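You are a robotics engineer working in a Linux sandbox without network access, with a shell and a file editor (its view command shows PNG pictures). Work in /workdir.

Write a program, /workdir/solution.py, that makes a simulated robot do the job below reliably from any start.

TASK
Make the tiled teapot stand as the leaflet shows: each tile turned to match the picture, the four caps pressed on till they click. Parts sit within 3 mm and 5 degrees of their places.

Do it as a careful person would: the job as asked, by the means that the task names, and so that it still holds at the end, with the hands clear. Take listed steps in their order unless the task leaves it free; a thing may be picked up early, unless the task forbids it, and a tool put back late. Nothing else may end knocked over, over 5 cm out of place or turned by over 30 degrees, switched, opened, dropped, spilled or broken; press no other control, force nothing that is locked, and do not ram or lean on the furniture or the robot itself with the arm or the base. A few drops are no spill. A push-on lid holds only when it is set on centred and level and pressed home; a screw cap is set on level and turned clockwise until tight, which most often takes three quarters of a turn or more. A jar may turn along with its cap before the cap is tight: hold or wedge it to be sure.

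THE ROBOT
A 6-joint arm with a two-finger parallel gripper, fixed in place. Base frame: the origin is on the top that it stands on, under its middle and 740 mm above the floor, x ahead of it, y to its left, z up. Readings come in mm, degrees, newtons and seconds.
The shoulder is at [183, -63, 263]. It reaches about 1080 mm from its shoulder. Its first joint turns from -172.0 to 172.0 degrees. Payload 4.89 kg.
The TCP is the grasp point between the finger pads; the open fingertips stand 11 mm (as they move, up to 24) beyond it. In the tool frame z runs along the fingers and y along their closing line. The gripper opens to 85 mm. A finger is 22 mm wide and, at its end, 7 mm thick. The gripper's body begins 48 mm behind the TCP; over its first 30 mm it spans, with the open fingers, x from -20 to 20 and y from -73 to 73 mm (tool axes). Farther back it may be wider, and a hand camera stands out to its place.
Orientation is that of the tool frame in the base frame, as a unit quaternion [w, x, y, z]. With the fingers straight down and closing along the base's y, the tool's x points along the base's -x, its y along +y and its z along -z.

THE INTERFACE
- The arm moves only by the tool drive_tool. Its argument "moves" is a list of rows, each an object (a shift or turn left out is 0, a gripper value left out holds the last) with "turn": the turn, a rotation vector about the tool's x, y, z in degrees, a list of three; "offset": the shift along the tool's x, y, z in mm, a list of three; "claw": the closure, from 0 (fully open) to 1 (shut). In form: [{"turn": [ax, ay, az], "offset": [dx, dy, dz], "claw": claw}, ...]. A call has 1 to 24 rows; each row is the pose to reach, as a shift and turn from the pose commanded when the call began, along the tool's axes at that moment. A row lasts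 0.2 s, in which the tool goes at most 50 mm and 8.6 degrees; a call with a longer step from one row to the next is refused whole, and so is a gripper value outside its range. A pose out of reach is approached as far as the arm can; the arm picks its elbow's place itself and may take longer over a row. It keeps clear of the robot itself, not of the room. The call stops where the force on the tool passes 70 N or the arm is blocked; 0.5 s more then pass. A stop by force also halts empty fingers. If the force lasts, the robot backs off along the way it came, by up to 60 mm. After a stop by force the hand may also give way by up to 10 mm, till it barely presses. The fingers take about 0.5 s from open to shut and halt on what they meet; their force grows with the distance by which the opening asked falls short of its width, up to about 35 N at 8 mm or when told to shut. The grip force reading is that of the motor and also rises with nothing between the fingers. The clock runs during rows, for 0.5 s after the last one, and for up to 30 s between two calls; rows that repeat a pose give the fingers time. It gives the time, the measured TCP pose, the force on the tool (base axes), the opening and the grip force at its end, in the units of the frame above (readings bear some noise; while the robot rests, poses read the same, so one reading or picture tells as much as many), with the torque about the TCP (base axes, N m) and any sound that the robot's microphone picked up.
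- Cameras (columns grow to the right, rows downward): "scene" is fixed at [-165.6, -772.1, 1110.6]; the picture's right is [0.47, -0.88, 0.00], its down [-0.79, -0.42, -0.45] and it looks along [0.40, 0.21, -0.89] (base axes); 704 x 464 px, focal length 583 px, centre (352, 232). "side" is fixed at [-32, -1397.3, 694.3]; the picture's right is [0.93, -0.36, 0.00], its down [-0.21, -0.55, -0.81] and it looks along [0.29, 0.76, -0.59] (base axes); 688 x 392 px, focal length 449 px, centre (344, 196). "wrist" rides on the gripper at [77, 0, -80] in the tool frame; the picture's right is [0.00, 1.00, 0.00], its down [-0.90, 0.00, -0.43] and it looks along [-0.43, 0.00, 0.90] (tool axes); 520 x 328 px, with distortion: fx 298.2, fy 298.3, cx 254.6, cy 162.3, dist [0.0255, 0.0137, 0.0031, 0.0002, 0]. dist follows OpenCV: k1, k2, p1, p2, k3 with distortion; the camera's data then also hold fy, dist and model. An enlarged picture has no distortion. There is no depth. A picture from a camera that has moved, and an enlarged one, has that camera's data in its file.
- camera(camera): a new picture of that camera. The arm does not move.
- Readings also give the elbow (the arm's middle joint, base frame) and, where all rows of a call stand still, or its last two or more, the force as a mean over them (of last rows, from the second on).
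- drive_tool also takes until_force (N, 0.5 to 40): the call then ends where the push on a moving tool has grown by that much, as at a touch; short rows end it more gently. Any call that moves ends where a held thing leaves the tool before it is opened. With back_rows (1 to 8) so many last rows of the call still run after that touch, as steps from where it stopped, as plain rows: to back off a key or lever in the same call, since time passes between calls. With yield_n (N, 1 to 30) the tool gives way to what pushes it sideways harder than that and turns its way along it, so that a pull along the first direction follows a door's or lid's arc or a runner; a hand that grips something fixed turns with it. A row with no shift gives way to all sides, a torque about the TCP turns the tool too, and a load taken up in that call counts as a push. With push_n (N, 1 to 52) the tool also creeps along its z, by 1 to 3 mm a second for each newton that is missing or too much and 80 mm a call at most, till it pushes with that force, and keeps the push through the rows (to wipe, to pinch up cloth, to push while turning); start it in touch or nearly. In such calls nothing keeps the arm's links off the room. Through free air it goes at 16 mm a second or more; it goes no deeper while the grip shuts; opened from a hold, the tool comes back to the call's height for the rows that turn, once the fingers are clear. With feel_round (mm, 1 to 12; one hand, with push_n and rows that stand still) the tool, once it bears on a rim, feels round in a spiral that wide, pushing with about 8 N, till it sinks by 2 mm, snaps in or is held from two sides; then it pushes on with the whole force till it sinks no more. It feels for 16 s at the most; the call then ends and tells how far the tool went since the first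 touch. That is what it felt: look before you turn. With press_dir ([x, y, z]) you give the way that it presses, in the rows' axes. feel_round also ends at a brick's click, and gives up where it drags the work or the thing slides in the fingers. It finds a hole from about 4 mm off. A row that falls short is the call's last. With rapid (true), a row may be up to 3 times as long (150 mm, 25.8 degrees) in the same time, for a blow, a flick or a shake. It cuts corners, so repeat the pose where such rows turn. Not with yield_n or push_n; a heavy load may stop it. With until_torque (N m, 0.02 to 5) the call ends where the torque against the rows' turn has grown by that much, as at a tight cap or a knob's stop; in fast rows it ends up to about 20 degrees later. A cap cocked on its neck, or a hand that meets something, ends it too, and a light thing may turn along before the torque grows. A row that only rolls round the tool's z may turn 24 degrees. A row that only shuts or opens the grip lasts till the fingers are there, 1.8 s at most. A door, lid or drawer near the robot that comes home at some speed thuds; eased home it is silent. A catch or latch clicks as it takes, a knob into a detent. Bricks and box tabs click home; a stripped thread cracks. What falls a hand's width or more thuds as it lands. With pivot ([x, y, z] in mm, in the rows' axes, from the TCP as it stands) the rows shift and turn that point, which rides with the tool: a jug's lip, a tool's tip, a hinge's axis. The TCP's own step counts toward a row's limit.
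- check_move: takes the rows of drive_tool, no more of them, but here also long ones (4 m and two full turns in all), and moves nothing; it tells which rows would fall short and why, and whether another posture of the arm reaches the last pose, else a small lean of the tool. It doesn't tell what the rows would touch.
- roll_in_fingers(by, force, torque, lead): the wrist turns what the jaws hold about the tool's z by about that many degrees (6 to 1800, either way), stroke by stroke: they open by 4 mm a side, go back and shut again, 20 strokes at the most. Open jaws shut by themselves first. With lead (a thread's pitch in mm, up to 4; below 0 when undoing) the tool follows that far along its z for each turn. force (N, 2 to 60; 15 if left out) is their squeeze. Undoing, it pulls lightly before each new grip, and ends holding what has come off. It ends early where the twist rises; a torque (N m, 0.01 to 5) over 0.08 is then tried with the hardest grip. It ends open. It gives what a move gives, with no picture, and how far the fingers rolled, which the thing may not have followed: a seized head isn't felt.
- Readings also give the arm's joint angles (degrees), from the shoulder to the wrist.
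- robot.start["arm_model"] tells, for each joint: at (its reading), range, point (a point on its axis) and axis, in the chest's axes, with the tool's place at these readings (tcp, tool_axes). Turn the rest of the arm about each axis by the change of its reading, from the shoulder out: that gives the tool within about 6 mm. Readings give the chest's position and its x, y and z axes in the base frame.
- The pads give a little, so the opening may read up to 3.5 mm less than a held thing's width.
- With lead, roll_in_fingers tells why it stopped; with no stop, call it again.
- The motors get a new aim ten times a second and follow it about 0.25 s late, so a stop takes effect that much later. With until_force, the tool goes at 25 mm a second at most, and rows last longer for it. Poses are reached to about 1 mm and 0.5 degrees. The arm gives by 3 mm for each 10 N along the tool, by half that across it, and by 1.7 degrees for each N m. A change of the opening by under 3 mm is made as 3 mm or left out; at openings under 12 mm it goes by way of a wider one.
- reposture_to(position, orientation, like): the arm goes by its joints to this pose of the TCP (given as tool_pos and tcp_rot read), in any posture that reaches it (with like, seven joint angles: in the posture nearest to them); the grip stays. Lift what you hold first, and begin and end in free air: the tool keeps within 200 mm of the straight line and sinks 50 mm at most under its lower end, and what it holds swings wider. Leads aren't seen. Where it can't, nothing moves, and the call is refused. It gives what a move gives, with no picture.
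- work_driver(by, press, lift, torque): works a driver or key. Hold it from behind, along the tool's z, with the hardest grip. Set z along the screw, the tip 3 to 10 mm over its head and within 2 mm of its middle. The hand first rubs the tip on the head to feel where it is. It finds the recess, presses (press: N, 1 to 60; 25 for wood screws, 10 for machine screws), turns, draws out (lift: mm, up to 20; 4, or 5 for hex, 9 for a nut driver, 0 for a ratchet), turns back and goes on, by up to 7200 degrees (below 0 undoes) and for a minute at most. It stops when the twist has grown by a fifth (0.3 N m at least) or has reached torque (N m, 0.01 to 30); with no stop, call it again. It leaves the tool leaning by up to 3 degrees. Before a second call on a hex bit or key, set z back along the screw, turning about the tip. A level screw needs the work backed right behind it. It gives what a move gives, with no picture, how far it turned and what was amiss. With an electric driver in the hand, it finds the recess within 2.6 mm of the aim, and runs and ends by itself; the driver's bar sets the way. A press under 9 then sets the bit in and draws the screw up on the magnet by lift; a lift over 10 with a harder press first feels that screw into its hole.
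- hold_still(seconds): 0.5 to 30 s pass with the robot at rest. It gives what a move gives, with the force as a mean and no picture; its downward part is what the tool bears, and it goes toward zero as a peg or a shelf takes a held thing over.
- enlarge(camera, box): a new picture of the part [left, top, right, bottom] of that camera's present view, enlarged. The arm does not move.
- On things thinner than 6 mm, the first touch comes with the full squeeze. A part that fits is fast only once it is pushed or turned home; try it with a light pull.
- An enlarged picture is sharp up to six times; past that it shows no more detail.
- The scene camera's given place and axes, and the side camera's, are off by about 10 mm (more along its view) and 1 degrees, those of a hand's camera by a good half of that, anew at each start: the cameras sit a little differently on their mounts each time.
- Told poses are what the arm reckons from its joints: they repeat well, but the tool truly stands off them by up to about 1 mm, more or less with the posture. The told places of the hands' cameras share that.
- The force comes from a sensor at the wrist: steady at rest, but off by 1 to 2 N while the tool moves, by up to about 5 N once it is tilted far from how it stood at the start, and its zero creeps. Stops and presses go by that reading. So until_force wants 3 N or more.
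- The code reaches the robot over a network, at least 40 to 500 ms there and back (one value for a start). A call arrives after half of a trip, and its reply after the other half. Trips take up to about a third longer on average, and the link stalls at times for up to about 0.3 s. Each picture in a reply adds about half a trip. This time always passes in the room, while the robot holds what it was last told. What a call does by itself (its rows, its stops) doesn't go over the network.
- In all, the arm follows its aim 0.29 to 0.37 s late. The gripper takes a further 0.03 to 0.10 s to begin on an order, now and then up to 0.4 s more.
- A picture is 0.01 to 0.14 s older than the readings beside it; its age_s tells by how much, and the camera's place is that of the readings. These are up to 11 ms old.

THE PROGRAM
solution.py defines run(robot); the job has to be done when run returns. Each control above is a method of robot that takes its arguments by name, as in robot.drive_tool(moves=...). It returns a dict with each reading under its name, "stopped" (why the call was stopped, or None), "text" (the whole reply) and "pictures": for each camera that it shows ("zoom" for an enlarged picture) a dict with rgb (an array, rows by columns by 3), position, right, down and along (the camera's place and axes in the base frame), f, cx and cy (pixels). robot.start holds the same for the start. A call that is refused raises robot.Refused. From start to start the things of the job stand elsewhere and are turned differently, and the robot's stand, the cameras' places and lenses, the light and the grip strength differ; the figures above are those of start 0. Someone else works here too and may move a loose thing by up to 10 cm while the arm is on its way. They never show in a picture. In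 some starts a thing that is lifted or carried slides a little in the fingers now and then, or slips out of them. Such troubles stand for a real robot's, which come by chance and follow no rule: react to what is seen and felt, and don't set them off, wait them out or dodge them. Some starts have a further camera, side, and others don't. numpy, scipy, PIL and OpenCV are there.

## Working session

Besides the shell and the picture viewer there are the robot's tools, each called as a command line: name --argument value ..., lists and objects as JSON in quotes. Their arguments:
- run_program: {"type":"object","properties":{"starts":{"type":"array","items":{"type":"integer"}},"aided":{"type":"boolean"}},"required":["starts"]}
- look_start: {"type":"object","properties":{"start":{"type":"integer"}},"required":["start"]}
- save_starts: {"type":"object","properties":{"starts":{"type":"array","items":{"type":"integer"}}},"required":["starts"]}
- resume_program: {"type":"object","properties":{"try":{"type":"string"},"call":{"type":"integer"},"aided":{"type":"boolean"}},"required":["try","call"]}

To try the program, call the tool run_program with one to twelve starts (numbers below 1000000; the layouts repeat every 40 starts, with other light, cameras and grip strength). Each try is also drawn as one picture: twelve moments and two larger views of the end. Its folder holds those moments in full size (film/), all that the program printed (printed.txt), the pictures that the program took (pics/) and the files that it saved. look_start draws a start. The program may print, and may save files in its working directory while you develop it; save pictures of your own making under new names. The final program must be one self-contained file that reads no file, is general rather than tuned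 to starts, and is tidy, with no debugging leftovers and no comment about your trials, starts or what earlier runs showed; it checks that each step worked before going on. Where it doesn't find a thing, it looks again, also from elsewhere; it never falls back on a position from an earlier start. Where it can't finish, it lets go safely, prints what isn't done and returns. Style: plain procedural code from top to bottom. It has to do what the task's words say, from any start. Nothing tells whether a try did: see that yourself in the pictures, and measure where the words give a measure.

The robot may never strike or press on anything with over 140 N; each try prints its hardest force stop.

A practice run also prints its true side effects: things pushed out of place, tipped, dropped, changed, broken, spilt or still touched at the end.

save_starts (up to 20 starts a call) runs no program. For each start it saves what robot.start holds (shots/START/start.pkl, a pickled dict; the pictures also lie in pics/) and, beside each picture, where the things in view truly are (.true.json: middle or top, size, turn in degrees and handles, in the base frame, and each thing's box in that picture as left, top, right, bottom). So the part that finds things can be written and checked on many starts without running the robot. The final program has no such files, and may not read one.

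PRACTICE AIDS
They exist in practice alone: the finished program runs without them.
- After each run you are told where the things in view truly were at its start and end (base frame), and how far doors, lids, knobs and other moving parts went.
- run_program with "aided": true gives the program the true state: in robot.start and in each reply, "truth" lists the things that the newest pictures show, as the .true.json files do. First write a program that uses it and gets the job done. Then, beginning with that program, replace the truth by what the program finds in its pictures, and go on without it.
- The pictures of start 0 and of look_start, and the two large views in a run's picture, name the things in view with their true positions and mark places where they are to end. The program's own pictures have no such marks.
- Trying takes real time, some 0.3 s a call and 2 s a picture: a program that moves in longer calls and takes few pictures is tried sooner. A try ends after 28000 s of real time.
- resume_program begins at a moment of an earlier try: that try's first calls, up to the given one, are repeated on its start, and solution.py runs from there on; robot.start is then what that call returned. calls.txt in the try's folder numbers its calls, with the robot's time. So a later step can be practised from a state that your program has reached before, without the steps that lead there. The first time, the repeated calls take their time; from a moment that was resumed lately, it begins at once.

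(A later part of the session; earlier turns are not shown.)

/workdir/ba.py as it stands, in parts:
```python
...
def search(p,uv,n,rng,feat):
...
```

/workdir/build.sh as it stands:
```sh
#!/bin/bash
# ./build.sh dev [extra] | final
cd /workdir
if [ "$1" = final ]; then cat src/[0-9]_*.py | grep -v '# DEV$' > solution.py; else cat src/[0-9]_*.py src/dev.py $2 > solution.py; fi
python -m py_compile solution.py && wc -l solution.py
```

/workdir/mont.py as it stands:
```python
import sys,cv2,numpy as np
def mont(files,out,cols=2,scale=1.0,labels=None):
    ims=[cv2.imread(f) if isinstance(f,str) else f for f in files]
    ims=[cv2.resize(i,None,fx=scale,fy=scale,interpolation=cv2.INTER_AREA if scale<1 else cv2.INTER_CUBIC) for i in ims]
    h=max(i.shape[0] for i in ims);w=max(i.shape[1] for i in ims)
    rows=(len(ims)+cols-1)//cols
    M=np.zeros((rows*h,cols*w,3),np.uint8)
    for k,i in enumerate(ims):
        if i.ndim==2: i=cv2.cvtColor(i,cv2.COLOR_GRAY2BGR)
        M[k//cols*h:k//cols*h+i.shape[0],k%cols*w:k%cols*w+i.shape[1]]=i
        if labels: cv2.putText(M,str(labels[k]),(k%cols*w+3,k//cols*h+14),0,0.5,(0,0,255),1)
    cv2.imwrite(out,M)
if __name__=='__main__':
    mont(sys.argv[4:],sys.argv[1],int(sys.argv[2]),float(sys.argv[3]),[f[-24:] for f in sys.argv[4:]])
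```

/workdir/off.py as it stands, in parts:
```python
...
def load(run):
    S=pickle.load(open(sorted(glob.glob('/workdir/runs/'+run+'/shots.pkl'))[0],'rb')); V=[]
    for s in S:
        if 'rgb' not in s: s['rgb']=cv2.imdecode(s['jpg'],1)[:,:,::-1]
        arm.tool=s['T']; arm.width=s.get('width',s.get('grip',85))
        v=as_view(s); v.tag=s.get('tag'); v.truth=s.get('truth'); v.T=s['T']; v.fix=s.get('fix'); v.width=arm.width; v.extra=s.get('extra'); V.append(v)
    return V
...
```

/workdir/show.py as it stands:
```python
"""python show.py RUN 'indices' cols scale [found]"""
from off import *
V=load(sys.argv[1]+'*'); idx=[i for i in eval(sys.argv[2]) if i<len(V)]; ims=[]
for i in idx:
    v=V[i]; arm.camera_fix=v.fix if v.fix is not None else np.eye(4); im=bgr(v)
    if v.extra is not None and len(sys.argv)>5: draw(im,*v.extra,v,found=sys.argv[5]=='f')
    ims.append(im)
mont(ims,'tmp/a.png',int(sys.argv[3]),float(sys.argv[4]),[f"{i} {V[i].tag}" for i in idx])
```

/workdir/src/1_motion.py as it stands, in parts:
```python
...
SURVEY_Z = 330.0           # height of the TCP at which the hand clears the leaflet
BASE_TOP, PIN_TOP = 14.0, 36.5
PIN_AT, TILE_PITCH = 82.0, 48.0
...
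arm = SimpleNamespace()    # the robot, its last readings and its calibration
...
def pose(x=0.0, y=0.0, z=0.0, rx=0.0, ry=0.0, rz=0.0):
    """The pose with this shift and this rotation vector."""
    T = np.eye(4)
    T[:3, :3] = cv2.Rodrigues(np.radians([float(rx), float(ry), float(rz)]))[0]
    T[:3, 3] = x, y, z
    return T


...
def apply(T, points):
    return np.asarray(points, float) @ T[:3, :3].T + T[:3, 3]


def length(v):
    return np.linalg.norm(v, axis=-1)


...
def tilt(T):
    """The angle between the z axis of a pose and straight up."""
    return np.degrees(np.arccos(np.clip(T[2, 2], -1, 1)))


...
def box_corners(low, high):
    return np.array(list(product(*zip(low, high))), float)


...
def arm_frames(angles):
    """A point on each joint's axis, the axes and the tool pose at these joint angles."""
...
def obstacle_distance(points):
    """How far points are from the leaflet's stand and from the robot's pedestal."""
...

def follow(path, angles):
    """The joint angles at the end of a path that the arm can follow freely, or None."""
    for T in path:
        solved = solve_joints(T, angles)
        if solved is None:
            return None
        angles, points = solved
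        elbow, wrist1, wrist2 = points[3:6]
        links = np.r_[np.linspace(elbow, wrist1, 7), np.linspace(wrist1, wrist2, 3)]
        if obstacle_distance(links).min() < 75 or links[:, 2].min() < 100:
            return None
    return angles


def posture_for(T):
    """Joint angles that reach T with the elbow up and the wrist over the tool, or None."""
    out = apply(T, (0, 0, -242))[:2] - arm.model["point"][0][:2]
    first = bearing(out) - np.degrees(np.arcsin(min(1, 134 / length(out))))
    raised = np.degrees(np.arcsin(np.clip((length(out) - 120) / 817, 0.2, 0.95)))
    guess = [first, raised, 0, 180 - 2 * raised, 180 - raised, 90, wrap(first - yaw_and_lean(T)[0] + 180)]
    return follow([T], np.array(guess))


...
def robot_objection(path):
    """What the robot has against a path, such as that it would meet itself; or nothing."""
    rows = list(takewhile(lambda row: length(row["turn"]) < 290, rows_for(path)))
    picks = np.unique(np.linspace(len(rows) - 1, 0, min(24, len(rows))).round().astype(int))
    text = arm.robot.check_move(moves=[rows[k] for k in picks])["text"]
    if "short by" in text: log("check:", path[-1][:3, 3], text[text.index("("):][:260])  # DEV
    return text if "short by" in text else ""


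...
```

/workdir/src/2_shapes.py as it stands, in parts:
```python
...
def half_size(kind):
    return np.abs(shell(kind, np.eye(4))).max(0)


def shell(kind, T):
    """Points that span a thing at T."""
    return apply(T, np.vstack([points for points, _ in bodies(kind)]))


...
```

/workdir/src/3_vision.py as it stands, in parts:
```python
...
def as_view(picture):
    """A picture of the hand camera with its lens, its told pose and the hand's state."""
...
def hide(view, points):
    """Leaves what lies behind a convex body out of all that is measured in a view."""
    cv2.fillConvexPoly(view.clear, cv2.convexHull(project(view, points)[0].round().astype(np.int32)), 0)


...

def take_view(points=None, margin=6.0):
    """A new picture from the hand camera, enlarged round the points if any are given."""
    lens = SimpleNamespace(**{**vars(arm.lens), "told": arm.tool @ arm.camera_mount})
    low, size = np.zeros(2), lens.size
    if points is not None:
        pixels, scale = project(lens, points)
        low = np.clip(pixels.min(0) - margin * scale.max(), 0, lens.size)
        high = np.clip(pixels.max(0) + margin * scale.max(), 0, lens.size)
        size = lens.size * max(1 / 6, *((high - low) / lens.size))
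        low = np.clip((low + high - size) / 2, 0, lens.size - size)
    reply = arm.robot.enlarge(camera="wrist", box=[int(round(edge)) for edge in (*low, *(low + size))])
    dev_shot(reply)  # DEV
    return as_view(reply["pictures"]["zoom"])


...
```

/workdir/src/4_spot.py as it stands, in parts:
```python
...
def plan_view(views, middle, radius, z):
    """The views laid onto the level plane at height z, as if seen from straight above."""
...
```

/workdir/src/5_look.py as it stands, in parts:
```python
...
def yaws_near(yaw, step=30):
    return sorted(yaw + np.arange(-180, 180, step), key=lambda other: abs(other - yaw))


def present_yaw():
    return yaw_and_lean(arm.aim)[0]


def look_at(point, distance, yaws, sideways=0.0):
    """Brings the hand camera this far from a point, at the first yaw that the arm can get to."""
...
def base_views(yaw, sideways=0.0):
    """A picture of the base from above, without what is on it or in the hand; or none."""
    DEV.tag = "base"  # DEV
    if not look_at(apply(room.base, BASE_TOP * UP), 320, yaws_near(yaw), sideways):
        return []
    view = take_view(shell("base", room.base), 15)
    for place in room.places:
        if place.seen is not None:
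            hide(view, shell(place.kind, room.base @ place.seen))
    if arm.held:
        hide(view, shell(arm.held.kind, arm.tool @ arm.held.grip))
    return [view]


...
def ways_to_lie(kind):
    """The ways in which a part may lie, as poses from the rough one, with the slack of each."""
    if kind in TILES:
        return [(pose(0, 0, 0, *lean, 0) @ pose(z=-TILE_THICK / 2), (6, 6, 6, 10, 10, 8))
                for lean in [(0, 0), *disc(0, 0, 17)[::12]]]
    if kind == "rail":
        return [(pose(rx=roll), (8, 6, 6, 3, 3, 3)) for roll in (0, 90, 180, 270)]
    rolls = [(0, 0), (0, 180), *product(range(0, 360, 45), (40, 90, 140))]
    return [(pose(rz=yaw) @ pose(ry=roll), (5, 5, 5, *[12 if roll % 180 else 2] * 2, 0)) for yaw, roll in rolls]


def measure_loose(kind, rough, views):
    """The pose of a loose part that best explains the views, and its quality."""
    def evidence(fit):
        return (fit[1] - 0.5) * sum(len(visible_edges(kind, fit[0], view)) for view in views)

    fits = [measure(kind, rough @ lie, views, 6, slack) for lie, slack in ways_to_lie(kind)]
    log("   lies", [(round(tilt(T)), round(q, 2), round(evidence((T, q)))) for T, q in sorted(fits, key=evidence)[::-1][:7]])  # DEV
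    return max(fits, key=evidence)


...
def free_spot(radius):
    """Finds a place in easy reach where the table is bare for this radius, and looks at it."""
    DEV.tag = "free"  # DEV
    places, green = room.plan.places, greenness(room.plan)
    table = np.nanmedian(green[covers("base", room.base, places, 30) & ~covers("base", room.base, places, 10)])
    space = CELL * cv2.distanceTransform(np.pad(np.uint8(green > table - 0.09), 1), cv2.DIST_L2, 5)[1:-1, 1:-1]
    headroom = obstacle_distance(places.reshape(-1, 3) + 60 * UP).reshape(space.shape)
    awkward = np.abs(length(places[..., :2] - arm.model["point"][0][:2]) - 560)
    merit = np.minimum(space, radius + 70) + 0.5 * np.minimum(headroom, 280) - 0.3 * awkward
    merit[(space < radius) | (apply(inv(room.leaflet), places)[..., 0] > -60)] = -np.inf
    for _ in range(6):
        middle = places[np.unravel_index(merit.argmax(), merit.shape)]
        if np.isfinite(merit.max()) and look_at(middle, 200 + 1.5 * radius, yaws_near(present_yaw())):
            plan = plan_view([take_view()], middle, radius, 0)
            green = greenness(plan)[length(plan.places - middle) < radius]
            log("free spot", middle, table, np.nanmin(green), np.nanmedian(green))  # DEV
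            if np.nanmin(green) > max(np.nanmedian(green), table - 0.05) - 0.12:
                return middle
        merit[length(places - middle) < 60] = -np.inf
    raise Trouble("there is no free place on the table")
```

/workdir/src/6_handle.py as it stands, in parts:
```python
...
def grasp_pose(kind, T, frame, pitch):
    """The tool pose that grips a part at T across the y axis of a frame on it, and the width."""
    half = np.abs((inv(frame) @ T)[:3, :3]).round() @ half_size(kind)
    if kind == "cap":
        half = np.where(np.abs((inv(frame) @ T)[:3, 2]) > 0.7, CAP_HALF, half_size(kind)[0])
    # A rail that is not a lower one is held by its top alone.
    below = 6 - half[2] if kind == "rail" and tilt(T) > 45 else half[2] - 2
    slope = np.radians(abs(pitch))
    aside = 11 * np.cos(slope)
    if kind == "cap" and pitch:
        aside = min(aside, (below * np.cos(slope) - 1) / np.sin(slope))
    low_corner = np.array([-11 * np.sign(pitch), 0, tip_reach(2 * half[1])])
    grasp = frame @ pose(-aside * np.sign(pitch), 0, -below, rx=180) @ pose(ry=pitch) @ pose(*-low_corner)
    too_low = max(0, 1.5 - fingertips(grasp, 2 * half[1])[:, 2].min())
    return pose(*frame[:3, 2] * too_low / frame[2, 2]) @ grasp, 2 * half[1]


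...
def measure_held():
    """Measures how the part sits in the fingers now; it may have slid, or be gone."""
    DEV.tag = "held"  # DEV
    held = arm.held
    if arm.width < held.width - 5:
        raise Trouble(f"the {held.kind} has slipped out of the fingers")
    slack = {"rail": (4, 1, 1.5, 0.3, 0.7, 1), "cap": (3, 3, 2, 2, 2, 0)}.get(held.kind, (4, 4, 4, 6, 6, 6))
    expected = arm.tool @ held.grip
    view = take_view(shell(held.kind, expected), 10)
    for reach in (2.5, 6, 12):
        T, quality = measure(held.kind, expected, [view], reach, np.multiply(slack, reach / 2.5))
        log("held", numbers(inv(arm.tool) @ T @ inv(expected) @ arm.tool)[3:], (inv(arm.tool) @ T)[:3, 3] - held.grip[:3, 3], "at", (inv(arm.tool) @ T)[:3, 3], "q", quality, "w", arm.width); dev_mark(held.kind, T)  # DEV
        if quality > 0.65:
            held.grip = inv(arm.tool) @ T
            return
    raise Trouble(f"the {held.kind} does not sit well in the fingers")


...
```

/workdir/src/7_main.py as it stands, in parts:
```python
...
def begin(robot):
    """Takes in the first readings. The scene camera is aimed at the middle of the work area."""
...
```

View /workdir/tmp/a.png

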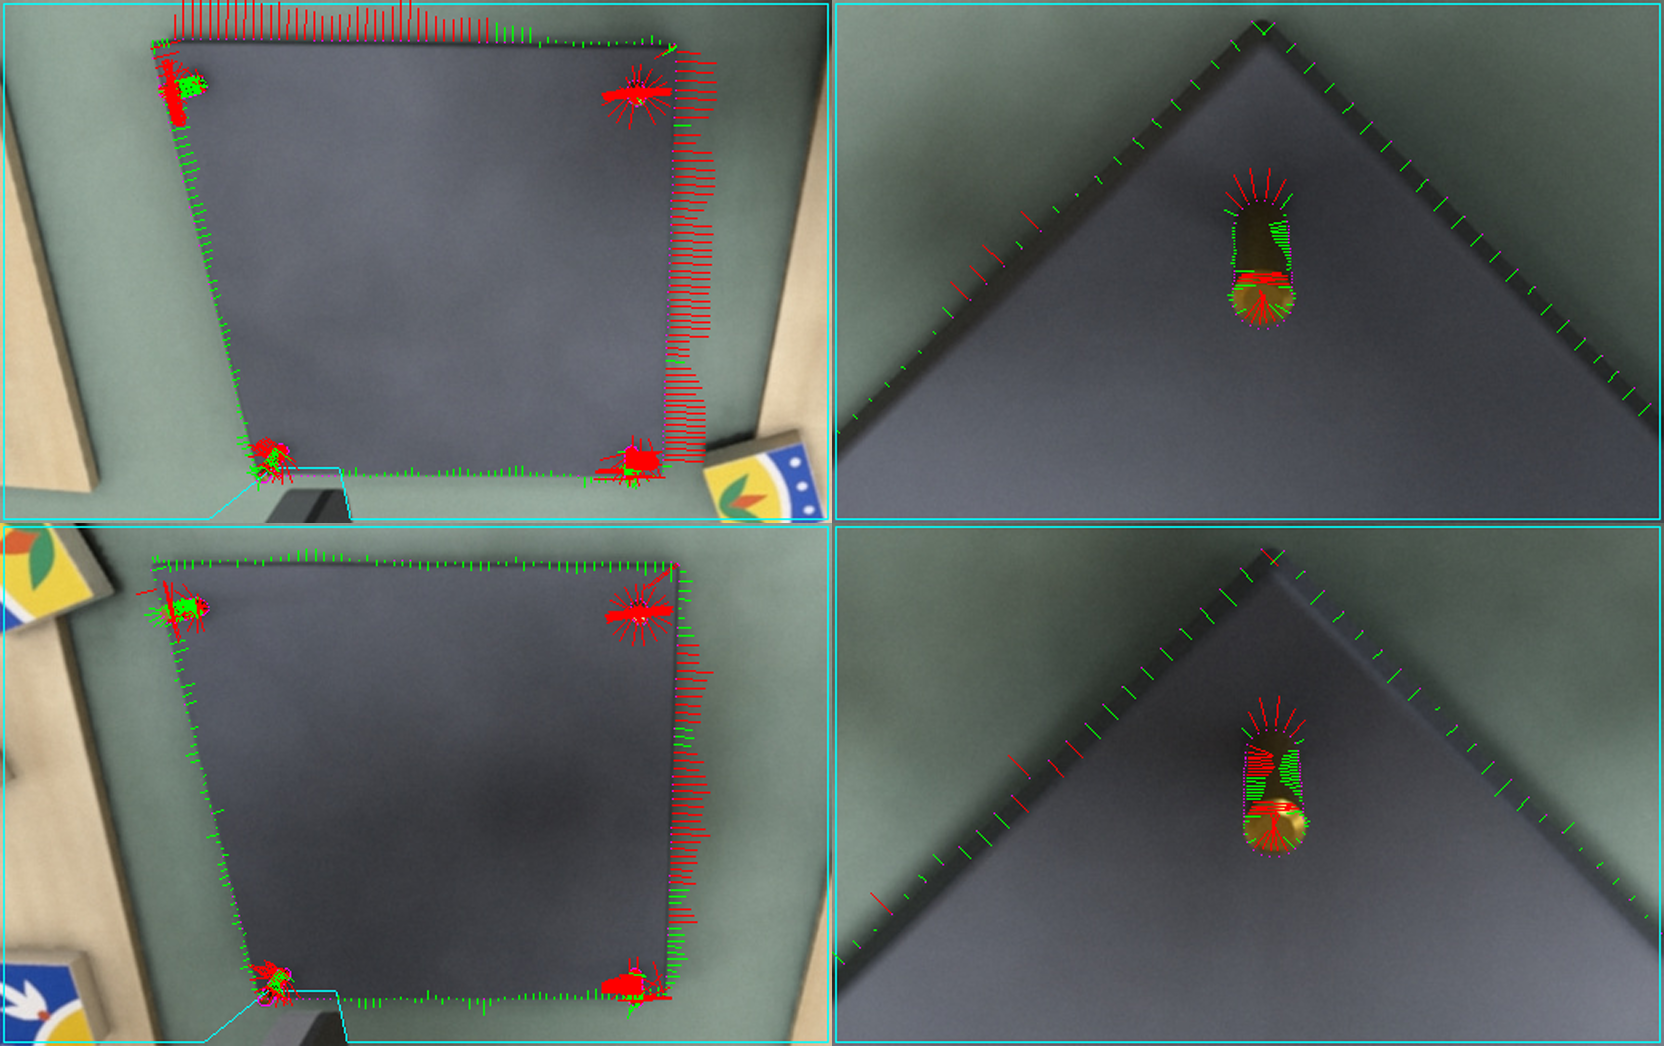

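View /workdir/start0/pics/000_side.png

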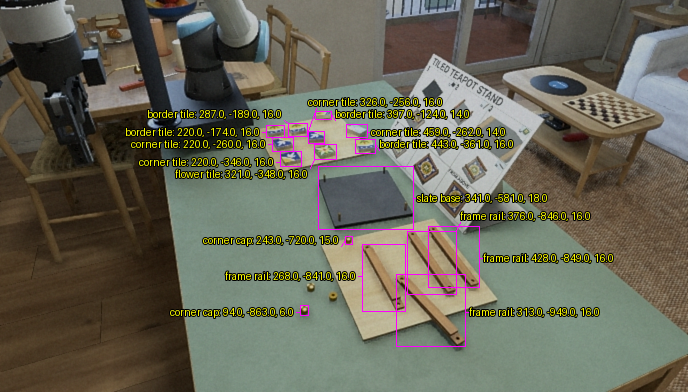

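```bash
cd /workdir && cat > ed.py <<'E'
import sys
def rep(n,a,b,cnt=1):
    import glob
    p=glob.glob(f'/workdir/src/{n}*.py')[0]; s=open(p).read()
    assert s.count(a)>=1,("not found",n,a[:70])
    assert cnt==0 or s.count(a)==cnt,("count",s.count(a),a[:70])
    open(p,'w').write(s.replace(a,b))
def fn(n,name,new):
    import glob,re
    p=glob.glob(f'/workdir/src/{n}*.py')[0]; s=open(p).read()
    a=s.index(f"\ndef {name}(")+1; m=re.search(r"\n\n\n\S",s[a:]); b=a+m.start()+1 if m else len(s)
    open(p,'w').write(s[:a]+new.strip("\n")+"\n"+s[b:] if new else s[:a]+s[b:].lstrip("\n"))
E
python - <<'E'
from ed import *
rep(1,'''        if obstacle_distance(links).min() < 75 or links[:, 2].min() < 100:
            return None
''','''        gaps = obstacle_distance(links) - 75, links[:, 2] - 100, length(links[:, :2] - POST) - 128
        if np.min(gaps) < 0:
            return None
''')
rep(1,'''BASE_TOP, PIN_TOP =''','''POST = (-125.0, -145.0)    # where the mast on the robot's pedestal stands
BASE_TOP, PIN_TOP =''')
rep(1,'text[text.index("("):][:260]','text[text.index("("):][:90]')
rep(3,'''def take_view(points=None, margin=6.0):
    """A new picture from the hand camera, enlarged round the points if any are given."""''','''def take_view(points=None, margin=6.0, of_held=False):
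    """A new picture from the hand camera, enlarged round the points if any are given."""''')
rep(3,'''    return as_view(reply["pictures"]["zoom"])''','''    view = as_view(reply["pictures"]["zoom"])
    if arm.held and not of_held:
        half = half_size(arm.held.kind) + 2
        hide(view, apply(arm.tool @ arm.held.grip, box_corners(-half, half)))
    return view''')
rep(5,'''    if arm.held:
        hide(view, shell(arm.held.kind, arm.tool @ arm.held.grip))
''','')
rep(5,"without what is on it or in the hand; or none","without what is on it; or none")
rep(5,"[(pose(rx=roll), (8, 6, 6, 3, 3, 3)) for roll in (0, 90, 180, 270)]","[(pose(rx=roll), (8, 6, 6, 0.3, 3, 3)) for roll in (0, 35, 90, 180, 270, 325)]")
rep(5,"(round(tilt(T)), round(q, 2), round(evidence((T, q))))","(round(tilt(T)), round(float(q), 2), round(evidence((T, q))))")
rep(5,'''        if np.isfinite(merit.max()) and look_at(middle, 200 + 1.5 * radius, yaws_near(present_yaw())):
            plan = plan_view([take_view()], middle, radius, 0)
''','''        views = [take_view() for sideways in (-90, 90) if np.isfinite(merit.max())
                 and look_at(middle, 200 + 1.5 * radius, yaws_near(present_yaw()), sideways)]
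        if views:
            plan = plan_view(views, middle, radius, 0)
''')
rep(6,"view = take_view(shell(held.kind, expected), 10)","view = take_view(shell(held.kind, expected), 10, of_held=True)")
rep(6,'''    grasp = frame @ pose(-aside * np.sign(pitch), 0, -below, rx=180)''','''    # A rail is held so far off its middle that the camera sees one of its ends.
    along = 93 - (arm.camera_mount @ arm.camera_fix)[0, 3] if kind == "rail" else 0
    grasp = frame @ pose(along - aside * np.sign(pitch), 0, -below, rx=180)''')
E
cat > tmp/t14.py <<'E'
from off import *
begin(SimpleNamespace(start=pickle.load(open(f'shots/0/start.pkl','rb'))))
for s in range(20):
    begin(SimpleNamespace(start=pickle.load(open(f'shots/{s}/start.pkl','rb'))))
    p=arm_frames(arm.angles)[0]; print(s,length(np.linspace(p[3],p[4],7)[:,:2]-POST).min().round(),end=' | ')
E
python tmp/t14.py; python show.py 010 '[25,26,27,28]' 2 1.5 f; ./build.sh dev
```

```text
0 131.0 | 1 137.0 | 2 226.0 | 3 238.0 | 4 231.0 | 5 237.0 | 6 256.0 | 7 300.0 | 8 241.0 | 9 151.0 | 10 174.0 | 11 192.0 | 12 206.0 | 13 242.0 | 14 166.0 | 15 252.0 | 16 232.0 | 17 171.0 | 18 172.0 | 19 120.0 | 1391 solution.py
```

View /workdir/tmp/a.png

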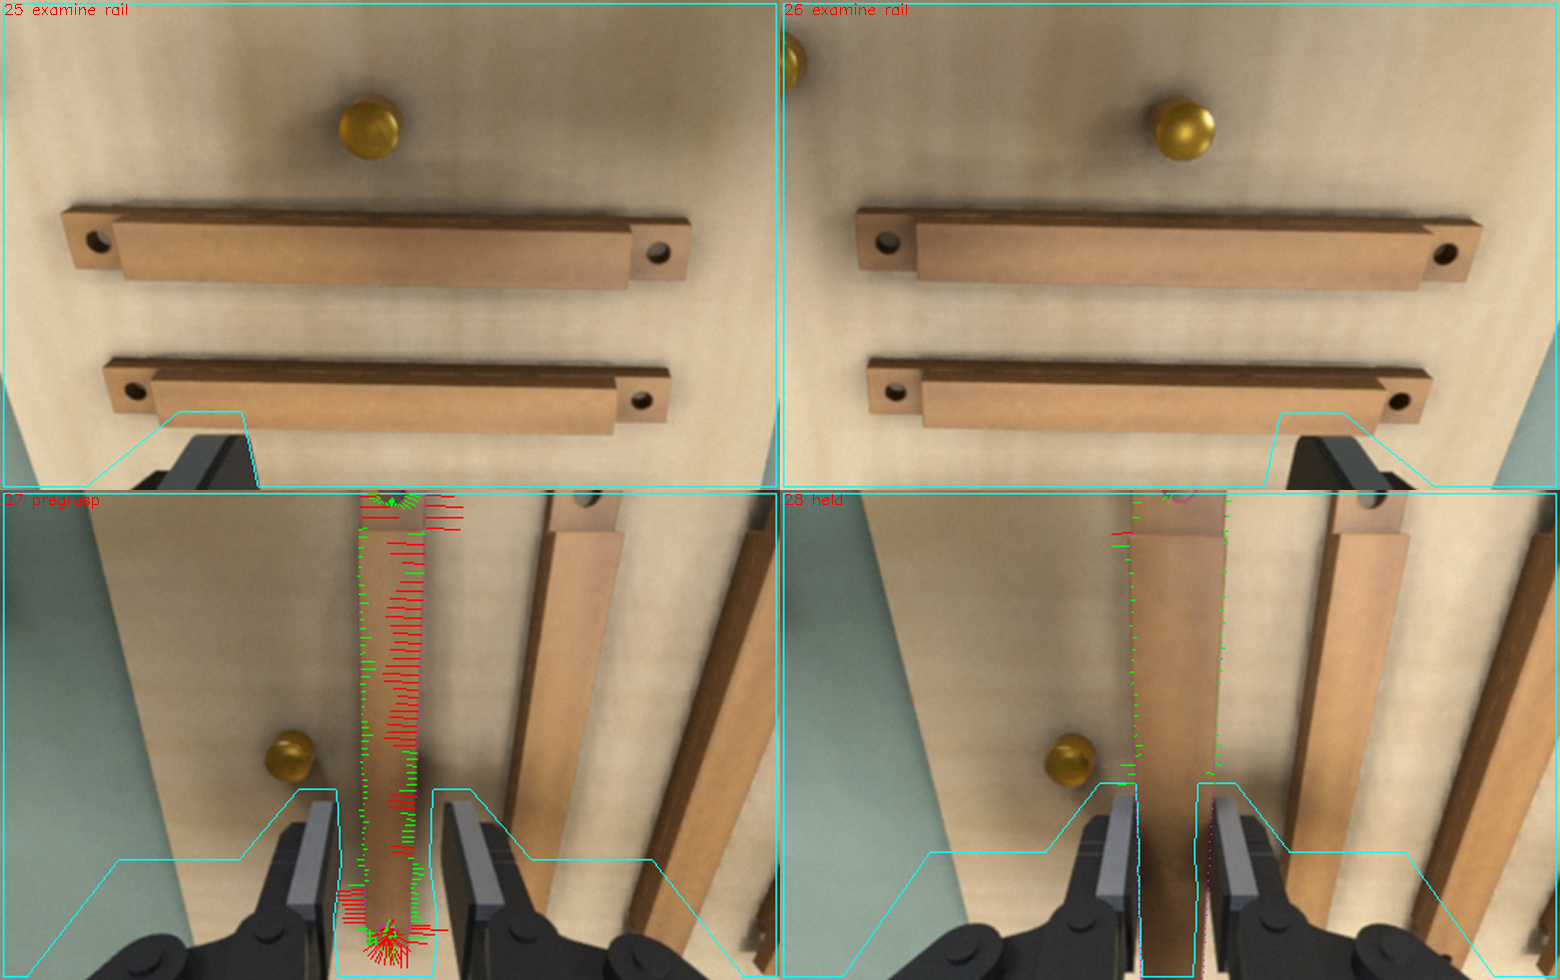

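```bash
cd /workdir && python - <<'E'
from ed import *
rep(1,'''def follow(path, angles):''','''def follow(path, angles, post_gap=110):''')
rep(1,"- POST) - 128","- POST) - post_gap")
rep(1,"return follow([T], np.array(guess))","return follow([T], np.array(guess), 135)")
E
./build.sh dev
```

```text
1391 solution.py
```

run_program --starts '[16]' --aided true

```text
start 16: the program ran to its end; ended at 941 s after 598 calls; force stops 0; side effects: none; picture: runs/011_start16/film.png
truly, at the start (base frame, mm): slate base middle [330.0, -537.0, 18.0], turned -86.0 degrees; flower tile middle [346.0, -330.0, 16.0], turned -75.0 degrees; border tile middle [220.0, -174.0, 16.0], turned -2.0 degrees; corner tile middle [375.0, -242.0, 16.0], turned -95.0 degrees; border tile middle [309.0, -135.0, 16.0], turned 87.0 degrees; corner tile middle [220.0, -260.0, 16.0], turned 2.0 degrees; border tile middle [420.0, -384.0, 16.0], turned -157.0 degrees; corner tile middle [310.0, -260.0, 16.0], turned 88.0 degrees; border tile middle [433.0, -178.0, 16.0], turned 94.0 degrees; corner tile middle [220.0, -346.0, 16.0], turned -178.0 degrees; frame rail middle [263.0, -837.0, 16.0], turned -91.0 degrees; frame rail middle [315.0, -838.0, 16.0], turned -91.0 degrees; frame rail middle [372.0, -839.0, 16.0], turned -91.0 degrees; frame rail middle [424.0, -840.0, 16.0], turned -91.0 degrees; corner cap middle [124.0, -767.0, 6.0], turned -161.0 degrees; corner cap middle [228.0, -837.0, 15.0], turned -68.0 degrees
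truly, at the end (base frame, mm): slate base middle [330.0, -537.0, 18.0], turned -86.0 degrees; flower tile middle [330.0, -537.0, 21.0], turned -86.0 degrees; border tile middle [323.0, -489.0, 21.0], turned -176.0 degrees; corner tile middle [375.0, -242.0, 16.0], turned -95.0 degrees; border tile middle [334.0, -585.0, 21.0], turned 5.0 degrees; corner tile middle [220.0, -260.0, 16.0], turned 2.0 degrees; border tile middle [283.0, -540.0, 21.0], turned -86.0 degrees; corner tile middle [310.0, -260.0, 16.0], turned 88.0 degrees; border tile middle [378.0, -533.0, 21.0], turned 94.0 degrees; corner tile middle [371.0, -486.0, 21.0], turned -176.0 degrees; frame rail middle [336.0, -619.0, 21.0], turned -176.0 degrees; frame rail middle [324.0, -455.0, 21.0], turned -176.0 degrees; frame rail middle [372.0, -839.0, 16.0], turned -91.0 degrees; frame rail middle [424.0, -840.0, 16.0], turned -91.0 degrees; corner cap middle [124.0, -767.0, 6.0], turned -161.0 degrees; corner cap middle [228.0, -837.0, 15.0], turned -68.0 degrees
Trying again: the fingers met something on their way round the border tile.
Trying again: the fingers met something on their way round the border tile.
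Trying again: the corner tile does not sit in its place.
Trying again: the fingers met something on their way round the corner tile.
Trying again: the fingers met something on their way round the corner tile.
Trying again: the fingers met something on their way round the corner tile.
Trying again: the fingers met something on their way round the corner tile.
Trying again: the fingers met something on their way round the corner tile.
Not done: a corner tile could not be put in.
```

```bash
cd /workdir; grep -c check: runs/011*/log.txt; grep -v "check:\|lies" runs/011*/log.txt | cut -c1-200 | head -150
```

```text
29
[  65| 12] base [(0.96, 0.41)] [ 329.01 -536.22    0.      0.      0.      4.44]
[  65| 12] leaflet [(0.87, 0.44), (0.7, 0.07), (0.53, 0.06)] [ 499.14 -607.25    6.      0.      0.      5.52]
[ 121| 24] calibrated [ 329.65 -536.58    0.     -0.01    0.08    4.28] 0.63 [-1.79  0.02  1.54 -0.06  0.1  -0.09] 12
[ 121| 24] calibrated [ 329.66 -536.58   -0.     -0.01    0.09    4.28] 0.63 [-1.79  0.01  1.54 -0.06  0.1  -0.09] 12
[ 121| 24] ===== rail [  0. -82.]
[ 148| 25] examine rail [ 262.5  -835.95   14.  ] 1.0 [(0.97, 2), (0.87, 54), (0.6, 110)]
[ 152| 27]    -> [ 262.72 -836.86   16.25] yaw 88.93 tilt 0.32 q 0.95 | truth off [-0.3  0.1  0.3] yaw -91.0 tilt 0
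[ 152| 27] plan cost 9.64 yaw 88.93 lean 0.0 stance [0. 0. 0.] True room 209.41
[ 157| 28] pregrasp [ 0.54 -0.7  -0.28  0.02  0.07 -0.07] 0.88
[ 163| 28] gripped 18.0 of 18.0 force [0.1 0.6 1.5] [-0.07  0.45  0.46  0.08 -0.24  0.23]
[ 164| 29] held [ 0.02 -0.14  0.43] [-0.27  0.36  0.78] at [-17.54   0.36  19.78] q 0.68 w 18.0
[ 169| 30] base check [ 0.16  0.14  0.   -0.   -0.   -0.01] 0.76
[ 174| 31] held [-0.03 -0.33 -0.12] [ 0.2  -0.27 -0.72] at [-17.34   0.09  19.06] q 0.88 w 18.0
[ 178| 31] lined up 1 [-0.17  0.29 -0.07 -0.33]
[ 183| 31] lowered: high -0.07 off [ 0.38 -0.35 -0.07  0.26  0.25 -0.2 ] F [0.  0.6 1. ] [-0.09, 0.02, 0.03]
[ 197| 32] placed rail [-0.18 -0.04 -0.02] [0.39 0.23 0.06] q 0.9
[ 197| 32] ===== rail [ 0. 82.]
[ 208| 33] examine rail [ 314.5  -837.95   14.  ] 1.0 [(0.98, 2), (0.96, 56)]
[ 212| 35]    -> [ 314.99 -837.86   15.63] yaw 89.01 tilt 0.18 q 0.96 | truth off [-0.   0.1 -0.4] yaw -91.0 tilt 0
[ 212| 35] plan cost 2.64 yaw 89.01 lean 0.0 stance [0. 0. 0.] True room 163.76
[ 218| 36] pregrasp [ 0.39 -0.55  0.09  0.04  0.12 -0.17] 0.87
[ 223| 36] gripped 18.0 of 18.0 force [-0.3  0.4  0.4] [ 0.07  0.45 -0.26 -0.41 -0.08 -0.18]
[ 225| 37] held [ 0.06  0.14 -0.18] [-0.27  0.67  0.49] at [-17.73   0.67  19.79] q 0.76 w 18.0
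[ 230| 38] base check [ 0.19  0.04  0.   -0.   -0.   -0.  ] 0.75
[ 235| 39] held [ 0.01 -0.35  0.04] [ 0.11 -0.53 -0.98] at [-17.62   0.13  18.81] q 0.93 w 18.0
[ 246| 39] lined up 5 [0.01 0.12 0.02 0.08]
[ 250| 39] lowered: high 0.21 off [ 0.19 -0.08  0.21 -0.37  0.01 -0.02] F [0.1 0.6 1.3] [-0.06, 0.13, 0.01]
[ 258| 40] placed rail [ 0.16  0.07 -0.09] [-0.12  0.25 -0.04] q 0.89
[ 258| 40] ===== flower tile [0. 0.]
[ 262| 41] examine flower tile [ 347.34 -328.54   20.  ] 0.84 [(0.85, 3)]
[ 266| 43]    -> [ 345.72 -329.39   16.34] yaw 14.75 tilt 0.21 q 0.94 | truth off [-0.3  0.6  0.3] yaw -75.0 tilt 0
[ 266| 43] plan cost 2.42 yaw 104.75 lean 0.0 stance [0. 0. 0.] True room 114.04
[ 269| 44] pregrasp [ 0.05  0.01 -0.31 -0.04  0.    0.  ] 0.95
[ 274| 44] gripped 48.0 of 47.44 force [-0.7  0.5  1.2] [ 0.29 -0.41 -0.37 -0.43  0.19 -0.21]
[ 276| 45] held [-0.03 -0.21 -0.03] [-0.22  0.08  0.72] at [-0.57  0.08 18.19] q 0.94 w 48.0
[ 280| 46] base check [ 0.01  0.01  0.   -0.   -0.    0.03] 0.7
[ 283| 47] held [-0.13 -0.14 -0.1 ] [-0.19  0.38 -0.37] at [-0.76  0.46 17.82] q 0.94 w 48.0
[ 289| 47] lined up 2 [ 0.26 -0.23  0.18 -0.15]
[ 293| 47] lowered: high 0.49 off [ 0.03 -0.22  0.49  0.   -0.49  0.09] F [0.4 0.1 0.8] [-0.03, 0.01, 0.01]
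[ 298| 48] placed flower tile [-0.4  -0.15 -0.03] [-0.03 -0.04  0.03] q 0.94
[ 298| 48] ===== border tile [ 0. 48.]
[ 303| 49] examine border tile [ 219.28 -172.39   20.  ] 0.95 [(0.94, 2), (0.78, 98), (0.72, 122), (0.69, 36), (0.67, 150), (0.66, 108), (0.64, 75)]
[ 309| 51]    -> [ 219.79 -173.7    15.45] yaw -92.07 tilt 0.07 q 1.0 | truth off [-0.2  0.3 -0.6] yaw -2.0 tilt 0
[ 309| 51] plan cost 114.16 yaw -2.07 lean 10.0 stance [  0. -10.   0.] False room 39.42
[ 309| 51] plan cost 118.16 yaw 177.93 lean 10.0 stance [ 0. 10.  0.] False room 7.68
[ 309| 51] plan cost 120.83 yaw 177.93 lean 20.0 stance [ 0. 20.  0.] False room 20.9
[ 315| 52] pregrasp [-0.12 -0.21  0.08  0.   -0.02  0.02] 1.0
[ 321| 52] gripped 48.0 of 47.44 force [ 0.2  0.  -0.9] [ 1.25 -0.38 -1.55 -0.1   0.17  0.01]
[ 322| 53] held [ 0.19 -0.12  0.1 ] [ 0.17  0.03 -0.72] at [-0.86  0.03 21.35] q 0.94 w 48.0
[ 330| 55] free spot [ 125.01 -556.22    0.  ] 0.11 0.1 0.11
[ 337| 55] set down 0.23 [ 125.08 -556.75    6.99] 0.19
[ 343| 56] examine border tile [ 125.08 -556.75    8.  ] 1.5 [(0.81, 3)]
[ 347| 58]    -> [ 125.15 -556.39    6.44] yaw -92.15 tilt 0.43 q 1.0 | truth off [ 0.2  0.6 -0.6] yaw -2.0 tilt 0
[ 347| 58] plan cost 20.76 yaw 87.85 lean 0.0 stance [0. 0. 0.] True room 254.8
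[ 352| 59] pregrasp [ 0.11  0.31 -0.07  0.15  0.01 -0.03] 1.0
[ 358| 59] gripped 48.0 of 47.44 force [0.2 0.6 0.5] [ 0.41 -0.28 -0.08 -0.09 -0.24 -0.2 ]
[ 359| 60] held [-0.26 -0.03 -0.15] [0.02 0.29 0.05] at [-0.32  0.29 16.99] q 1.0 w 48.0
[ 363| 61] base check [ 0.27 -0.11  0.   -0.   -0.    0.05] 0.79
[ 372| 62] held [ 0.06 -0.05 -0.09] [-0.18 -0.17  0.27] at [-0.5   0.12 17.25] q 1.0 w 48.0
[ 380| 62] lined up 3 [0.01 0.07 0.11 0.19]
[ 384| 62] lowered: high -0.45 off [-0.06  0.1  -0.45 -0.09  0.27 -0.14] F [ 0.  -0.2  1.3] [0.03, -0.06, 0.01]
[ 389| 63] placed border tile [ 0.12  0.44 -0.06] [ 0.01 -0.11 -0.12] q 1.0
[ 389| 63] ===== border tile [ -0. -48.]
[ 393| 64] examine border tile [ 309.56 -133.72   20.  ] 0.93 [(0.93, 0)]
[ 397| 66]    -> [ 308.5  -135.38   15.77] yaw -3.5 tilt 0.25 q 1.0 | truth off [-0.5 -0.4 -0.2] yaw 87.0 tilt 0
[ 397| 66] plan cost 2.44 yaw 176.5 lean 0.0 stance [0. 0. 0.] True room 36.0
[ 397| 66] plan cost 12.44 yaw 176.5 lean 10.0 stance [ 0. 10.  0.] True room 60.7
[ 404| 67] pregrasp [ 0.03  0.77 -0.13  0.05  0.04  0.  ] 1.0
[ 410| 67] TROUBLE the fingers met something on their way round the border tile
[ 410| 67] ===== border tile [ -0. -48.]
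[ 412| 68] examine border tile [ 308.5  -135.38   15.77] 2.0 [(0.89, 0), (0.73, 129), (0.64, 108)]
[ 416| 70]    -> [ 308.54 -134.78   15.35] yaw -3.47 tilt 0.03 q 1.0 | truth off [-0.5  0.2 -0.7] yaw 87.0 tilt 0
[ 416| 70] plan cost 124.98 yaw 86.53 lean 0.0 stance [0. 0. 0.] False room 77.62
[ 416| 70] plan cost 124.98 yaw -93.47 lean 0.0 stance [0. 0. 0.] False room 77.62
[ 416| 70] plan cost 134.98 yaw 86.53 lean 10.0 stance [ 0. 10.  0.] False room 76.7
[ 424| 71] pregrasp [0.53 0.13 0.1  0.01 0.04 0.02] 1.0
[ 429| 71] TROUBLE the fingers met something on their way round the border tile
[ 429| 71] ===== border tile [ -0. -48.]
[ 432| 72] examine border tile [ 308.54 -134.78   15.35] 2.0 [(0.93, 0), (0.9, 133), (0.68, 148), (0.66, 113), (0.66, 108), (0.63, 166)]
[ 436| 74]    -> [ 308.81 -135.18   15.23] yaw -3.53 tilt 0.75 q 0.9 | truth off [-0.2 -0.2 -0.8] yaw 87.0 tilt 0
[ 436| 74] plan cost 156.2 yaw 176.47 lean 0.0 stance [0. 0. 0.] True room 36.1
[ 448| 75] pregrasp [-0.6   0.39  0.39 -0.08 -0.2   0.13] 1.0
[ 454| 75] gripped 48.0 of 47.44 force [-0.4  0.3  0.9] [ 0.22 -0.26 -1.29 -0.23 -0.11 -0.2 ]
[ 456| 76] held [ 0.19 -0.61 -0.04] [-0.29  0.   -0.13] at [-0.47  0.   17.55] q 1.0 w 48.0
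[ 461| 77] base check [-0.04  0.06  0.   -0.    0.   -0.06] 0.36
[ 542| 89] base [(0.74, 0.32)] [ 329.62 -536.36    0.      0.      0.      4.33]
[ 542| 89] leaflet [(0.89, 0.33)] [ 499.61 -608.3     6.      0.      0.      5.44]
[ 574| 94] held [-0.16  0.12  0.03] [ 0.14 -0.13 -0.28] at [-0.34 -0.13 17.26] q 1.0 w 48.0
[ 586| 94] lined up 5 [-0.34  0.11 -0.23  0.23]
[ 589| 94] lowered: high 0.24 off [0.37 0.21 0.24 0.15 0.03 0.14] F [ 0.3 -0.5  0.6] [0.0, 0.04, 0.02]
[ 595| 95] placed border tile [ 0.42 -0.82 -0.02] [ 0.01 -0.03  0.24] q 1.0
[ 595| 95] ===== border tile [48.  0.]
[ 600| 96] examine border tile [ 433.28 -176.39   20.  ] 0.93 [(0.86, 3), (0.65, 64)]
[ 604| 98]    -> [ 432.65 -178.06   15.39] yaw 4.11 tilt 0.24 q 0.97 | truth off [-0.4 -0.1 -0.6] yaw 94.0 tilt 0
[ 604| 98] plan cost 8.75 yaw -175.89 lean 0.0 stance [0. 0. 0.] True room 157.3
[ 609| 99] pregrasp [-0.23  0.43  0.11  0.01 -0.07  0.03] 1.0
[ 615| 99] gripped 48.0 of 47.44 force [0.2 0.2 0.5] [ 0.94  0.71 -0.43 -0.11 -0.   -0.13]
[ 616|100] held [ 0.12 -0.23  0.01] [-0.14  0.36 -0.05] at [-1.08  0.36 17.05] q 1.0 w 48.0
[ 622|101] base check [ 0.06 -0.44  0.    0.    0.   -0.  ] 0.33
[ 696|115] base [(0.75, 0.24)] [ 329.58 -536.37    0.      0.      0.      4.36]
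[ 696|115] leaflet [(0.9, 0.26)] [ 499.65 -608.49    6.      0.      0.      5.48]
[ 732|120] held [-0.11  0.03 -0.06] [ 0.01 -0.3   0.17] at [-1.07  0.07 17.21] q 1.0 w 48.0
[ 740|120] lined up 3 [ 0.01  0.23 -0.08  0.31]
[ 743|120] lowered: high 0.08 off [-0.17 -0.02  0.08  0.13  0.08  0.1 ] F [0.5 0.1 0.7] [-0.02, 0.07, -0.02]
[ 752|121] placed border tile [ 0.07  0.13 -0.04] [0.06 0.03 0.11] q 1.0
[ 752|121] ===== border tile [-48.   0.]
[ 756|122] examine border tile [ 419.94 -383.62   20.  ] 0.93 [(0.92, 0), (0.66, 33), (0.63, 132), (0.61, 178)]
[ 759|124]    -> [ 419.65 -383.76   15.74] yaw 113.3 tilt 0.16 q 1.0 | truth off [-0.3  0.2 -0.3] yaw -157.0 tilt 0
[ 759|124] plan cost 26.55 yaw 113.3 lean 0.0 stance [0. 0. 0.] True room 31.39
[ 764|125] pregrasp [-0.01 -0.34 -0.23 -0.05 -0.05  0.  ] 1.0
[ 770|125] gripped 48.0 of 47.44 force [0.2 0.5 1.4] [-0.14 -0.35  0.02  0.25 -0.03  0.05]
[ 771|126] held [-0.04 -0.08  0.02] [-0.21  0.11  0.34] at [-0.07  0.11 17.33] q 1.0 w 48.0
[ 775|127] base check [0.33 0.05 0.   0.   0.   0.13] 0.76
[ 780|128] held [-0.02 -0.19  0.12] [0.5  0.18 0.16] at [ 0.43  0.29 17.49] q 1.0 w 48.0
[ 788|128] lined up 3 [-0.09  0.26 -0.14  0.3 ]
[ 792|128] lowered: high -0.29 off [-0.17  0.23 -0.29  0.14  0.2  -0.05] F [-0.2 -0.5  1.1] [0.05, -0.06, 0.0]
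[ 800|129] placed border tile [ 0.59  0.06 -0.03] [-0.08 -0.02 -0.02] q 1.0
[ 800|129] ===== corner tile [48. 48.]
[ 803|130] examine corner tile [ 219.21 -345.12   20.  ] 0.94 [(0.95, 126), (0.93, 86), (0.81, 2), (0.61, 163)]
[ 807|132]    -> [ 219.41 -345.77   16.09] yaw 1.85 tilt 0.79 q 0.99 | truth off [-0.6  0.2  0.1] yaw -178.0 tilt 0
[ 807|132] plan cost 15.08 yaw 91.85 lean 0.0 stance [0. 0. 0.] True room 63.27
[ 813|133] pregrasp [ 0.48  0.37 -0.32  0.16 -0.11  0.03] 1.0
[ 818|133] gripped 48.0 of 47.44 force [-0.1  0.3  0.7] [ 0.1  -0.47 -0.52  0.16  0.33 -0.26]
[ 820|134] held [-0.39  0.47 -0.21] [0.06 0.3  0.71] at [-0.15  0.3  18.33] q 1.0 w 48.0
[ 824|135] base check [ 0.27 -0.23  0.    0.    0.    0.12] 0.75
[ 828|136] held [ 0.15 -0.07  0.01] [ 0.11 -0.43 -0.71] at [-0.04 -0.13 17.62] q 1.0 w 48.0
[ 837|136] lined up 4 [-0.23 -0.01 -0.3   0.05]
[ 840|136] lowered: high 0.38 off [-0.07 -0.08  0.38  0.06  0.09  0.07] F [ 0.3 -0.1  0.5] [0.0, 0.0, 0.01]
[ 846|137] placed corner tile [14.87  0.06  0.05] [0.05 0.   0.06] q 1.0
[ 854|137] pushed, short 0.65 [ 0.6 -0.3  0.8] [80.23 48.34 43.2 ]
[ 857|138] placed corner tile [-3.14 -0.09  0.11] [ 0.04  0.03 -0.06] q 1.0
[ 857|138] TROUBLE the corner tile does not sit in its place
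[ 857|138] ===== corner tile [48. 48.]
[ 860|139] examine corner tile [ 373.98 -485.     20.5 ] 3.0 [(0.91, 6), (0.7, 43), (0.68, 130), (0.66, 89), (0.66, 86)]
[ 864|141]    -> [ 370.96 -485.26   20.9 ] yaw 4.11 tilt 0.18 q 1.0 | truth off [-0.   0.7 -0.1] yaw -176.0 tilt 0
[ 864|141] plan cost 24.55 yaw 94.11 lean 0.0 stance [0. 0. 0.] True room 74.0
[ 867|142] pregrasp [-0.02  0.19 -0.11  0.01 -0.    0.01] 1.0
[ 873|142] TROUBLE the fingers met something on their way round the corner tile
[ 873|142] ===== corner tile [48. 48.]
[ 875|143] examine corner tile [ 370.96 -485.26   20.9 ] 2.0 [(0.91, 4), (0.7, 62), (0.68, 130), (0.67, 108), (0.66, 86), (0.64, 103)]
[ 879|145]    -> [ 370.86 -485.44   20.29] yaw 4.19 tilt 0.66 q 1.0 | truth off [-0.1  0.6 -0.7] yaw -176.0 tilt 0
[ 879|145] plan cost 121.68 yaw 4.19 lean 0.0 stance [0. 0. 0.] False room 60.9
[ 885|146] pregrasp [ 0.17 -0.22  0.19 -0.09  0.16 -0.14] 1.0
[ 890|146] TROUBLE the fingers met something on their way round the corner tile
[ 890|146] ===== corner tile [48. 48.]
[ 892|147] examine corner tile [ 370.86 -485.44   20.29] 2.0 [(0.88, 2), (0.69, 130), (0.68, 129), (0.68, 57), (0.66, 86), (0.64, 98), (0.62, 58), (0.6, 156)]
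[ 896|149]    -> [ 370.67 -485.63   20.46] yaw 4.12 tilt 0.27 q 1.0 | truth off [-0.3  0.4 -0.5] yaw -176.0 tilt 0
[ 896|149] plan cost 174.17 yaw 94.12 lean 0.0 stance [0. 0. 0.] True room 74.16
[ 902|150] pregrasp [ 0.39  0.09 -0.01  0.02 -0.03 -0.04] 1.0
[ 907|150] TROUBLE the fingers met something on their way round the corner tile
```

```bash
cd /workdir && grep -h '!!' runs/00*/log.txt | cut -c12-220 | sort | uniq | head -8; grep check: runs/011*/log.txt | cut -c1-150 | awk 'NR%3==0'; python show.py 011 '[29,30,31,76,100,126,135,136,137]' 3 1 f
```

```text
[ 309| 51] check: [ 223.48 -173.84   33.82] (row 22: the arm would meet the robot's body; short by 62.0 mm and 3.0 degrees; no clear p
[ 309| 51] check: [ 223.48 -173.84   33.82] (row 7: the arm would meet the robot's body; short by 47.0 mm and 0.0 degrees; no clear po
[ 416| 70] check: [ 308.54 -134.78   32.13] (row 15: the arm would meet the robot's body; short by 10.0 mm and 0.0 degrees; no clear p
[ 416| 70] check: [ 308.54 -134.78   32.13] (row 15: the arm would meet the robot's body; short by 10.0 mm and 0.0 degrees; no clear p
[ 436| 74] check: [ 308.81 -135.18   32.01] (row 1: the arm would meet the robot's body; short by 23.0 mm and 3.0 degrees; another pos
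[ 436| 74] check: [ 308.81 -135.18   32.01] (row 1: the arm would meet the robot's body; short by 2.0 mm and 5.0 degrees; another post
[ 436| 74] check: [ 308.81 -135.18   32.01] (row 2: the arm would meet the robot's body; short by 15.0 mm and 6.0 degrees; another pos
[ 436| 74] check: [ 308.81 -135.18   32.01] (row 1: the arm would meet the robot's body; short by 13.0 mm and 0.0 degrees; another pos
[ 436| 74] check: [ 308.81 -135.18   32.01] (row 1: the arm would meet the robot's body; short by 14.0 mm and 0.0 degrees; another pos
```

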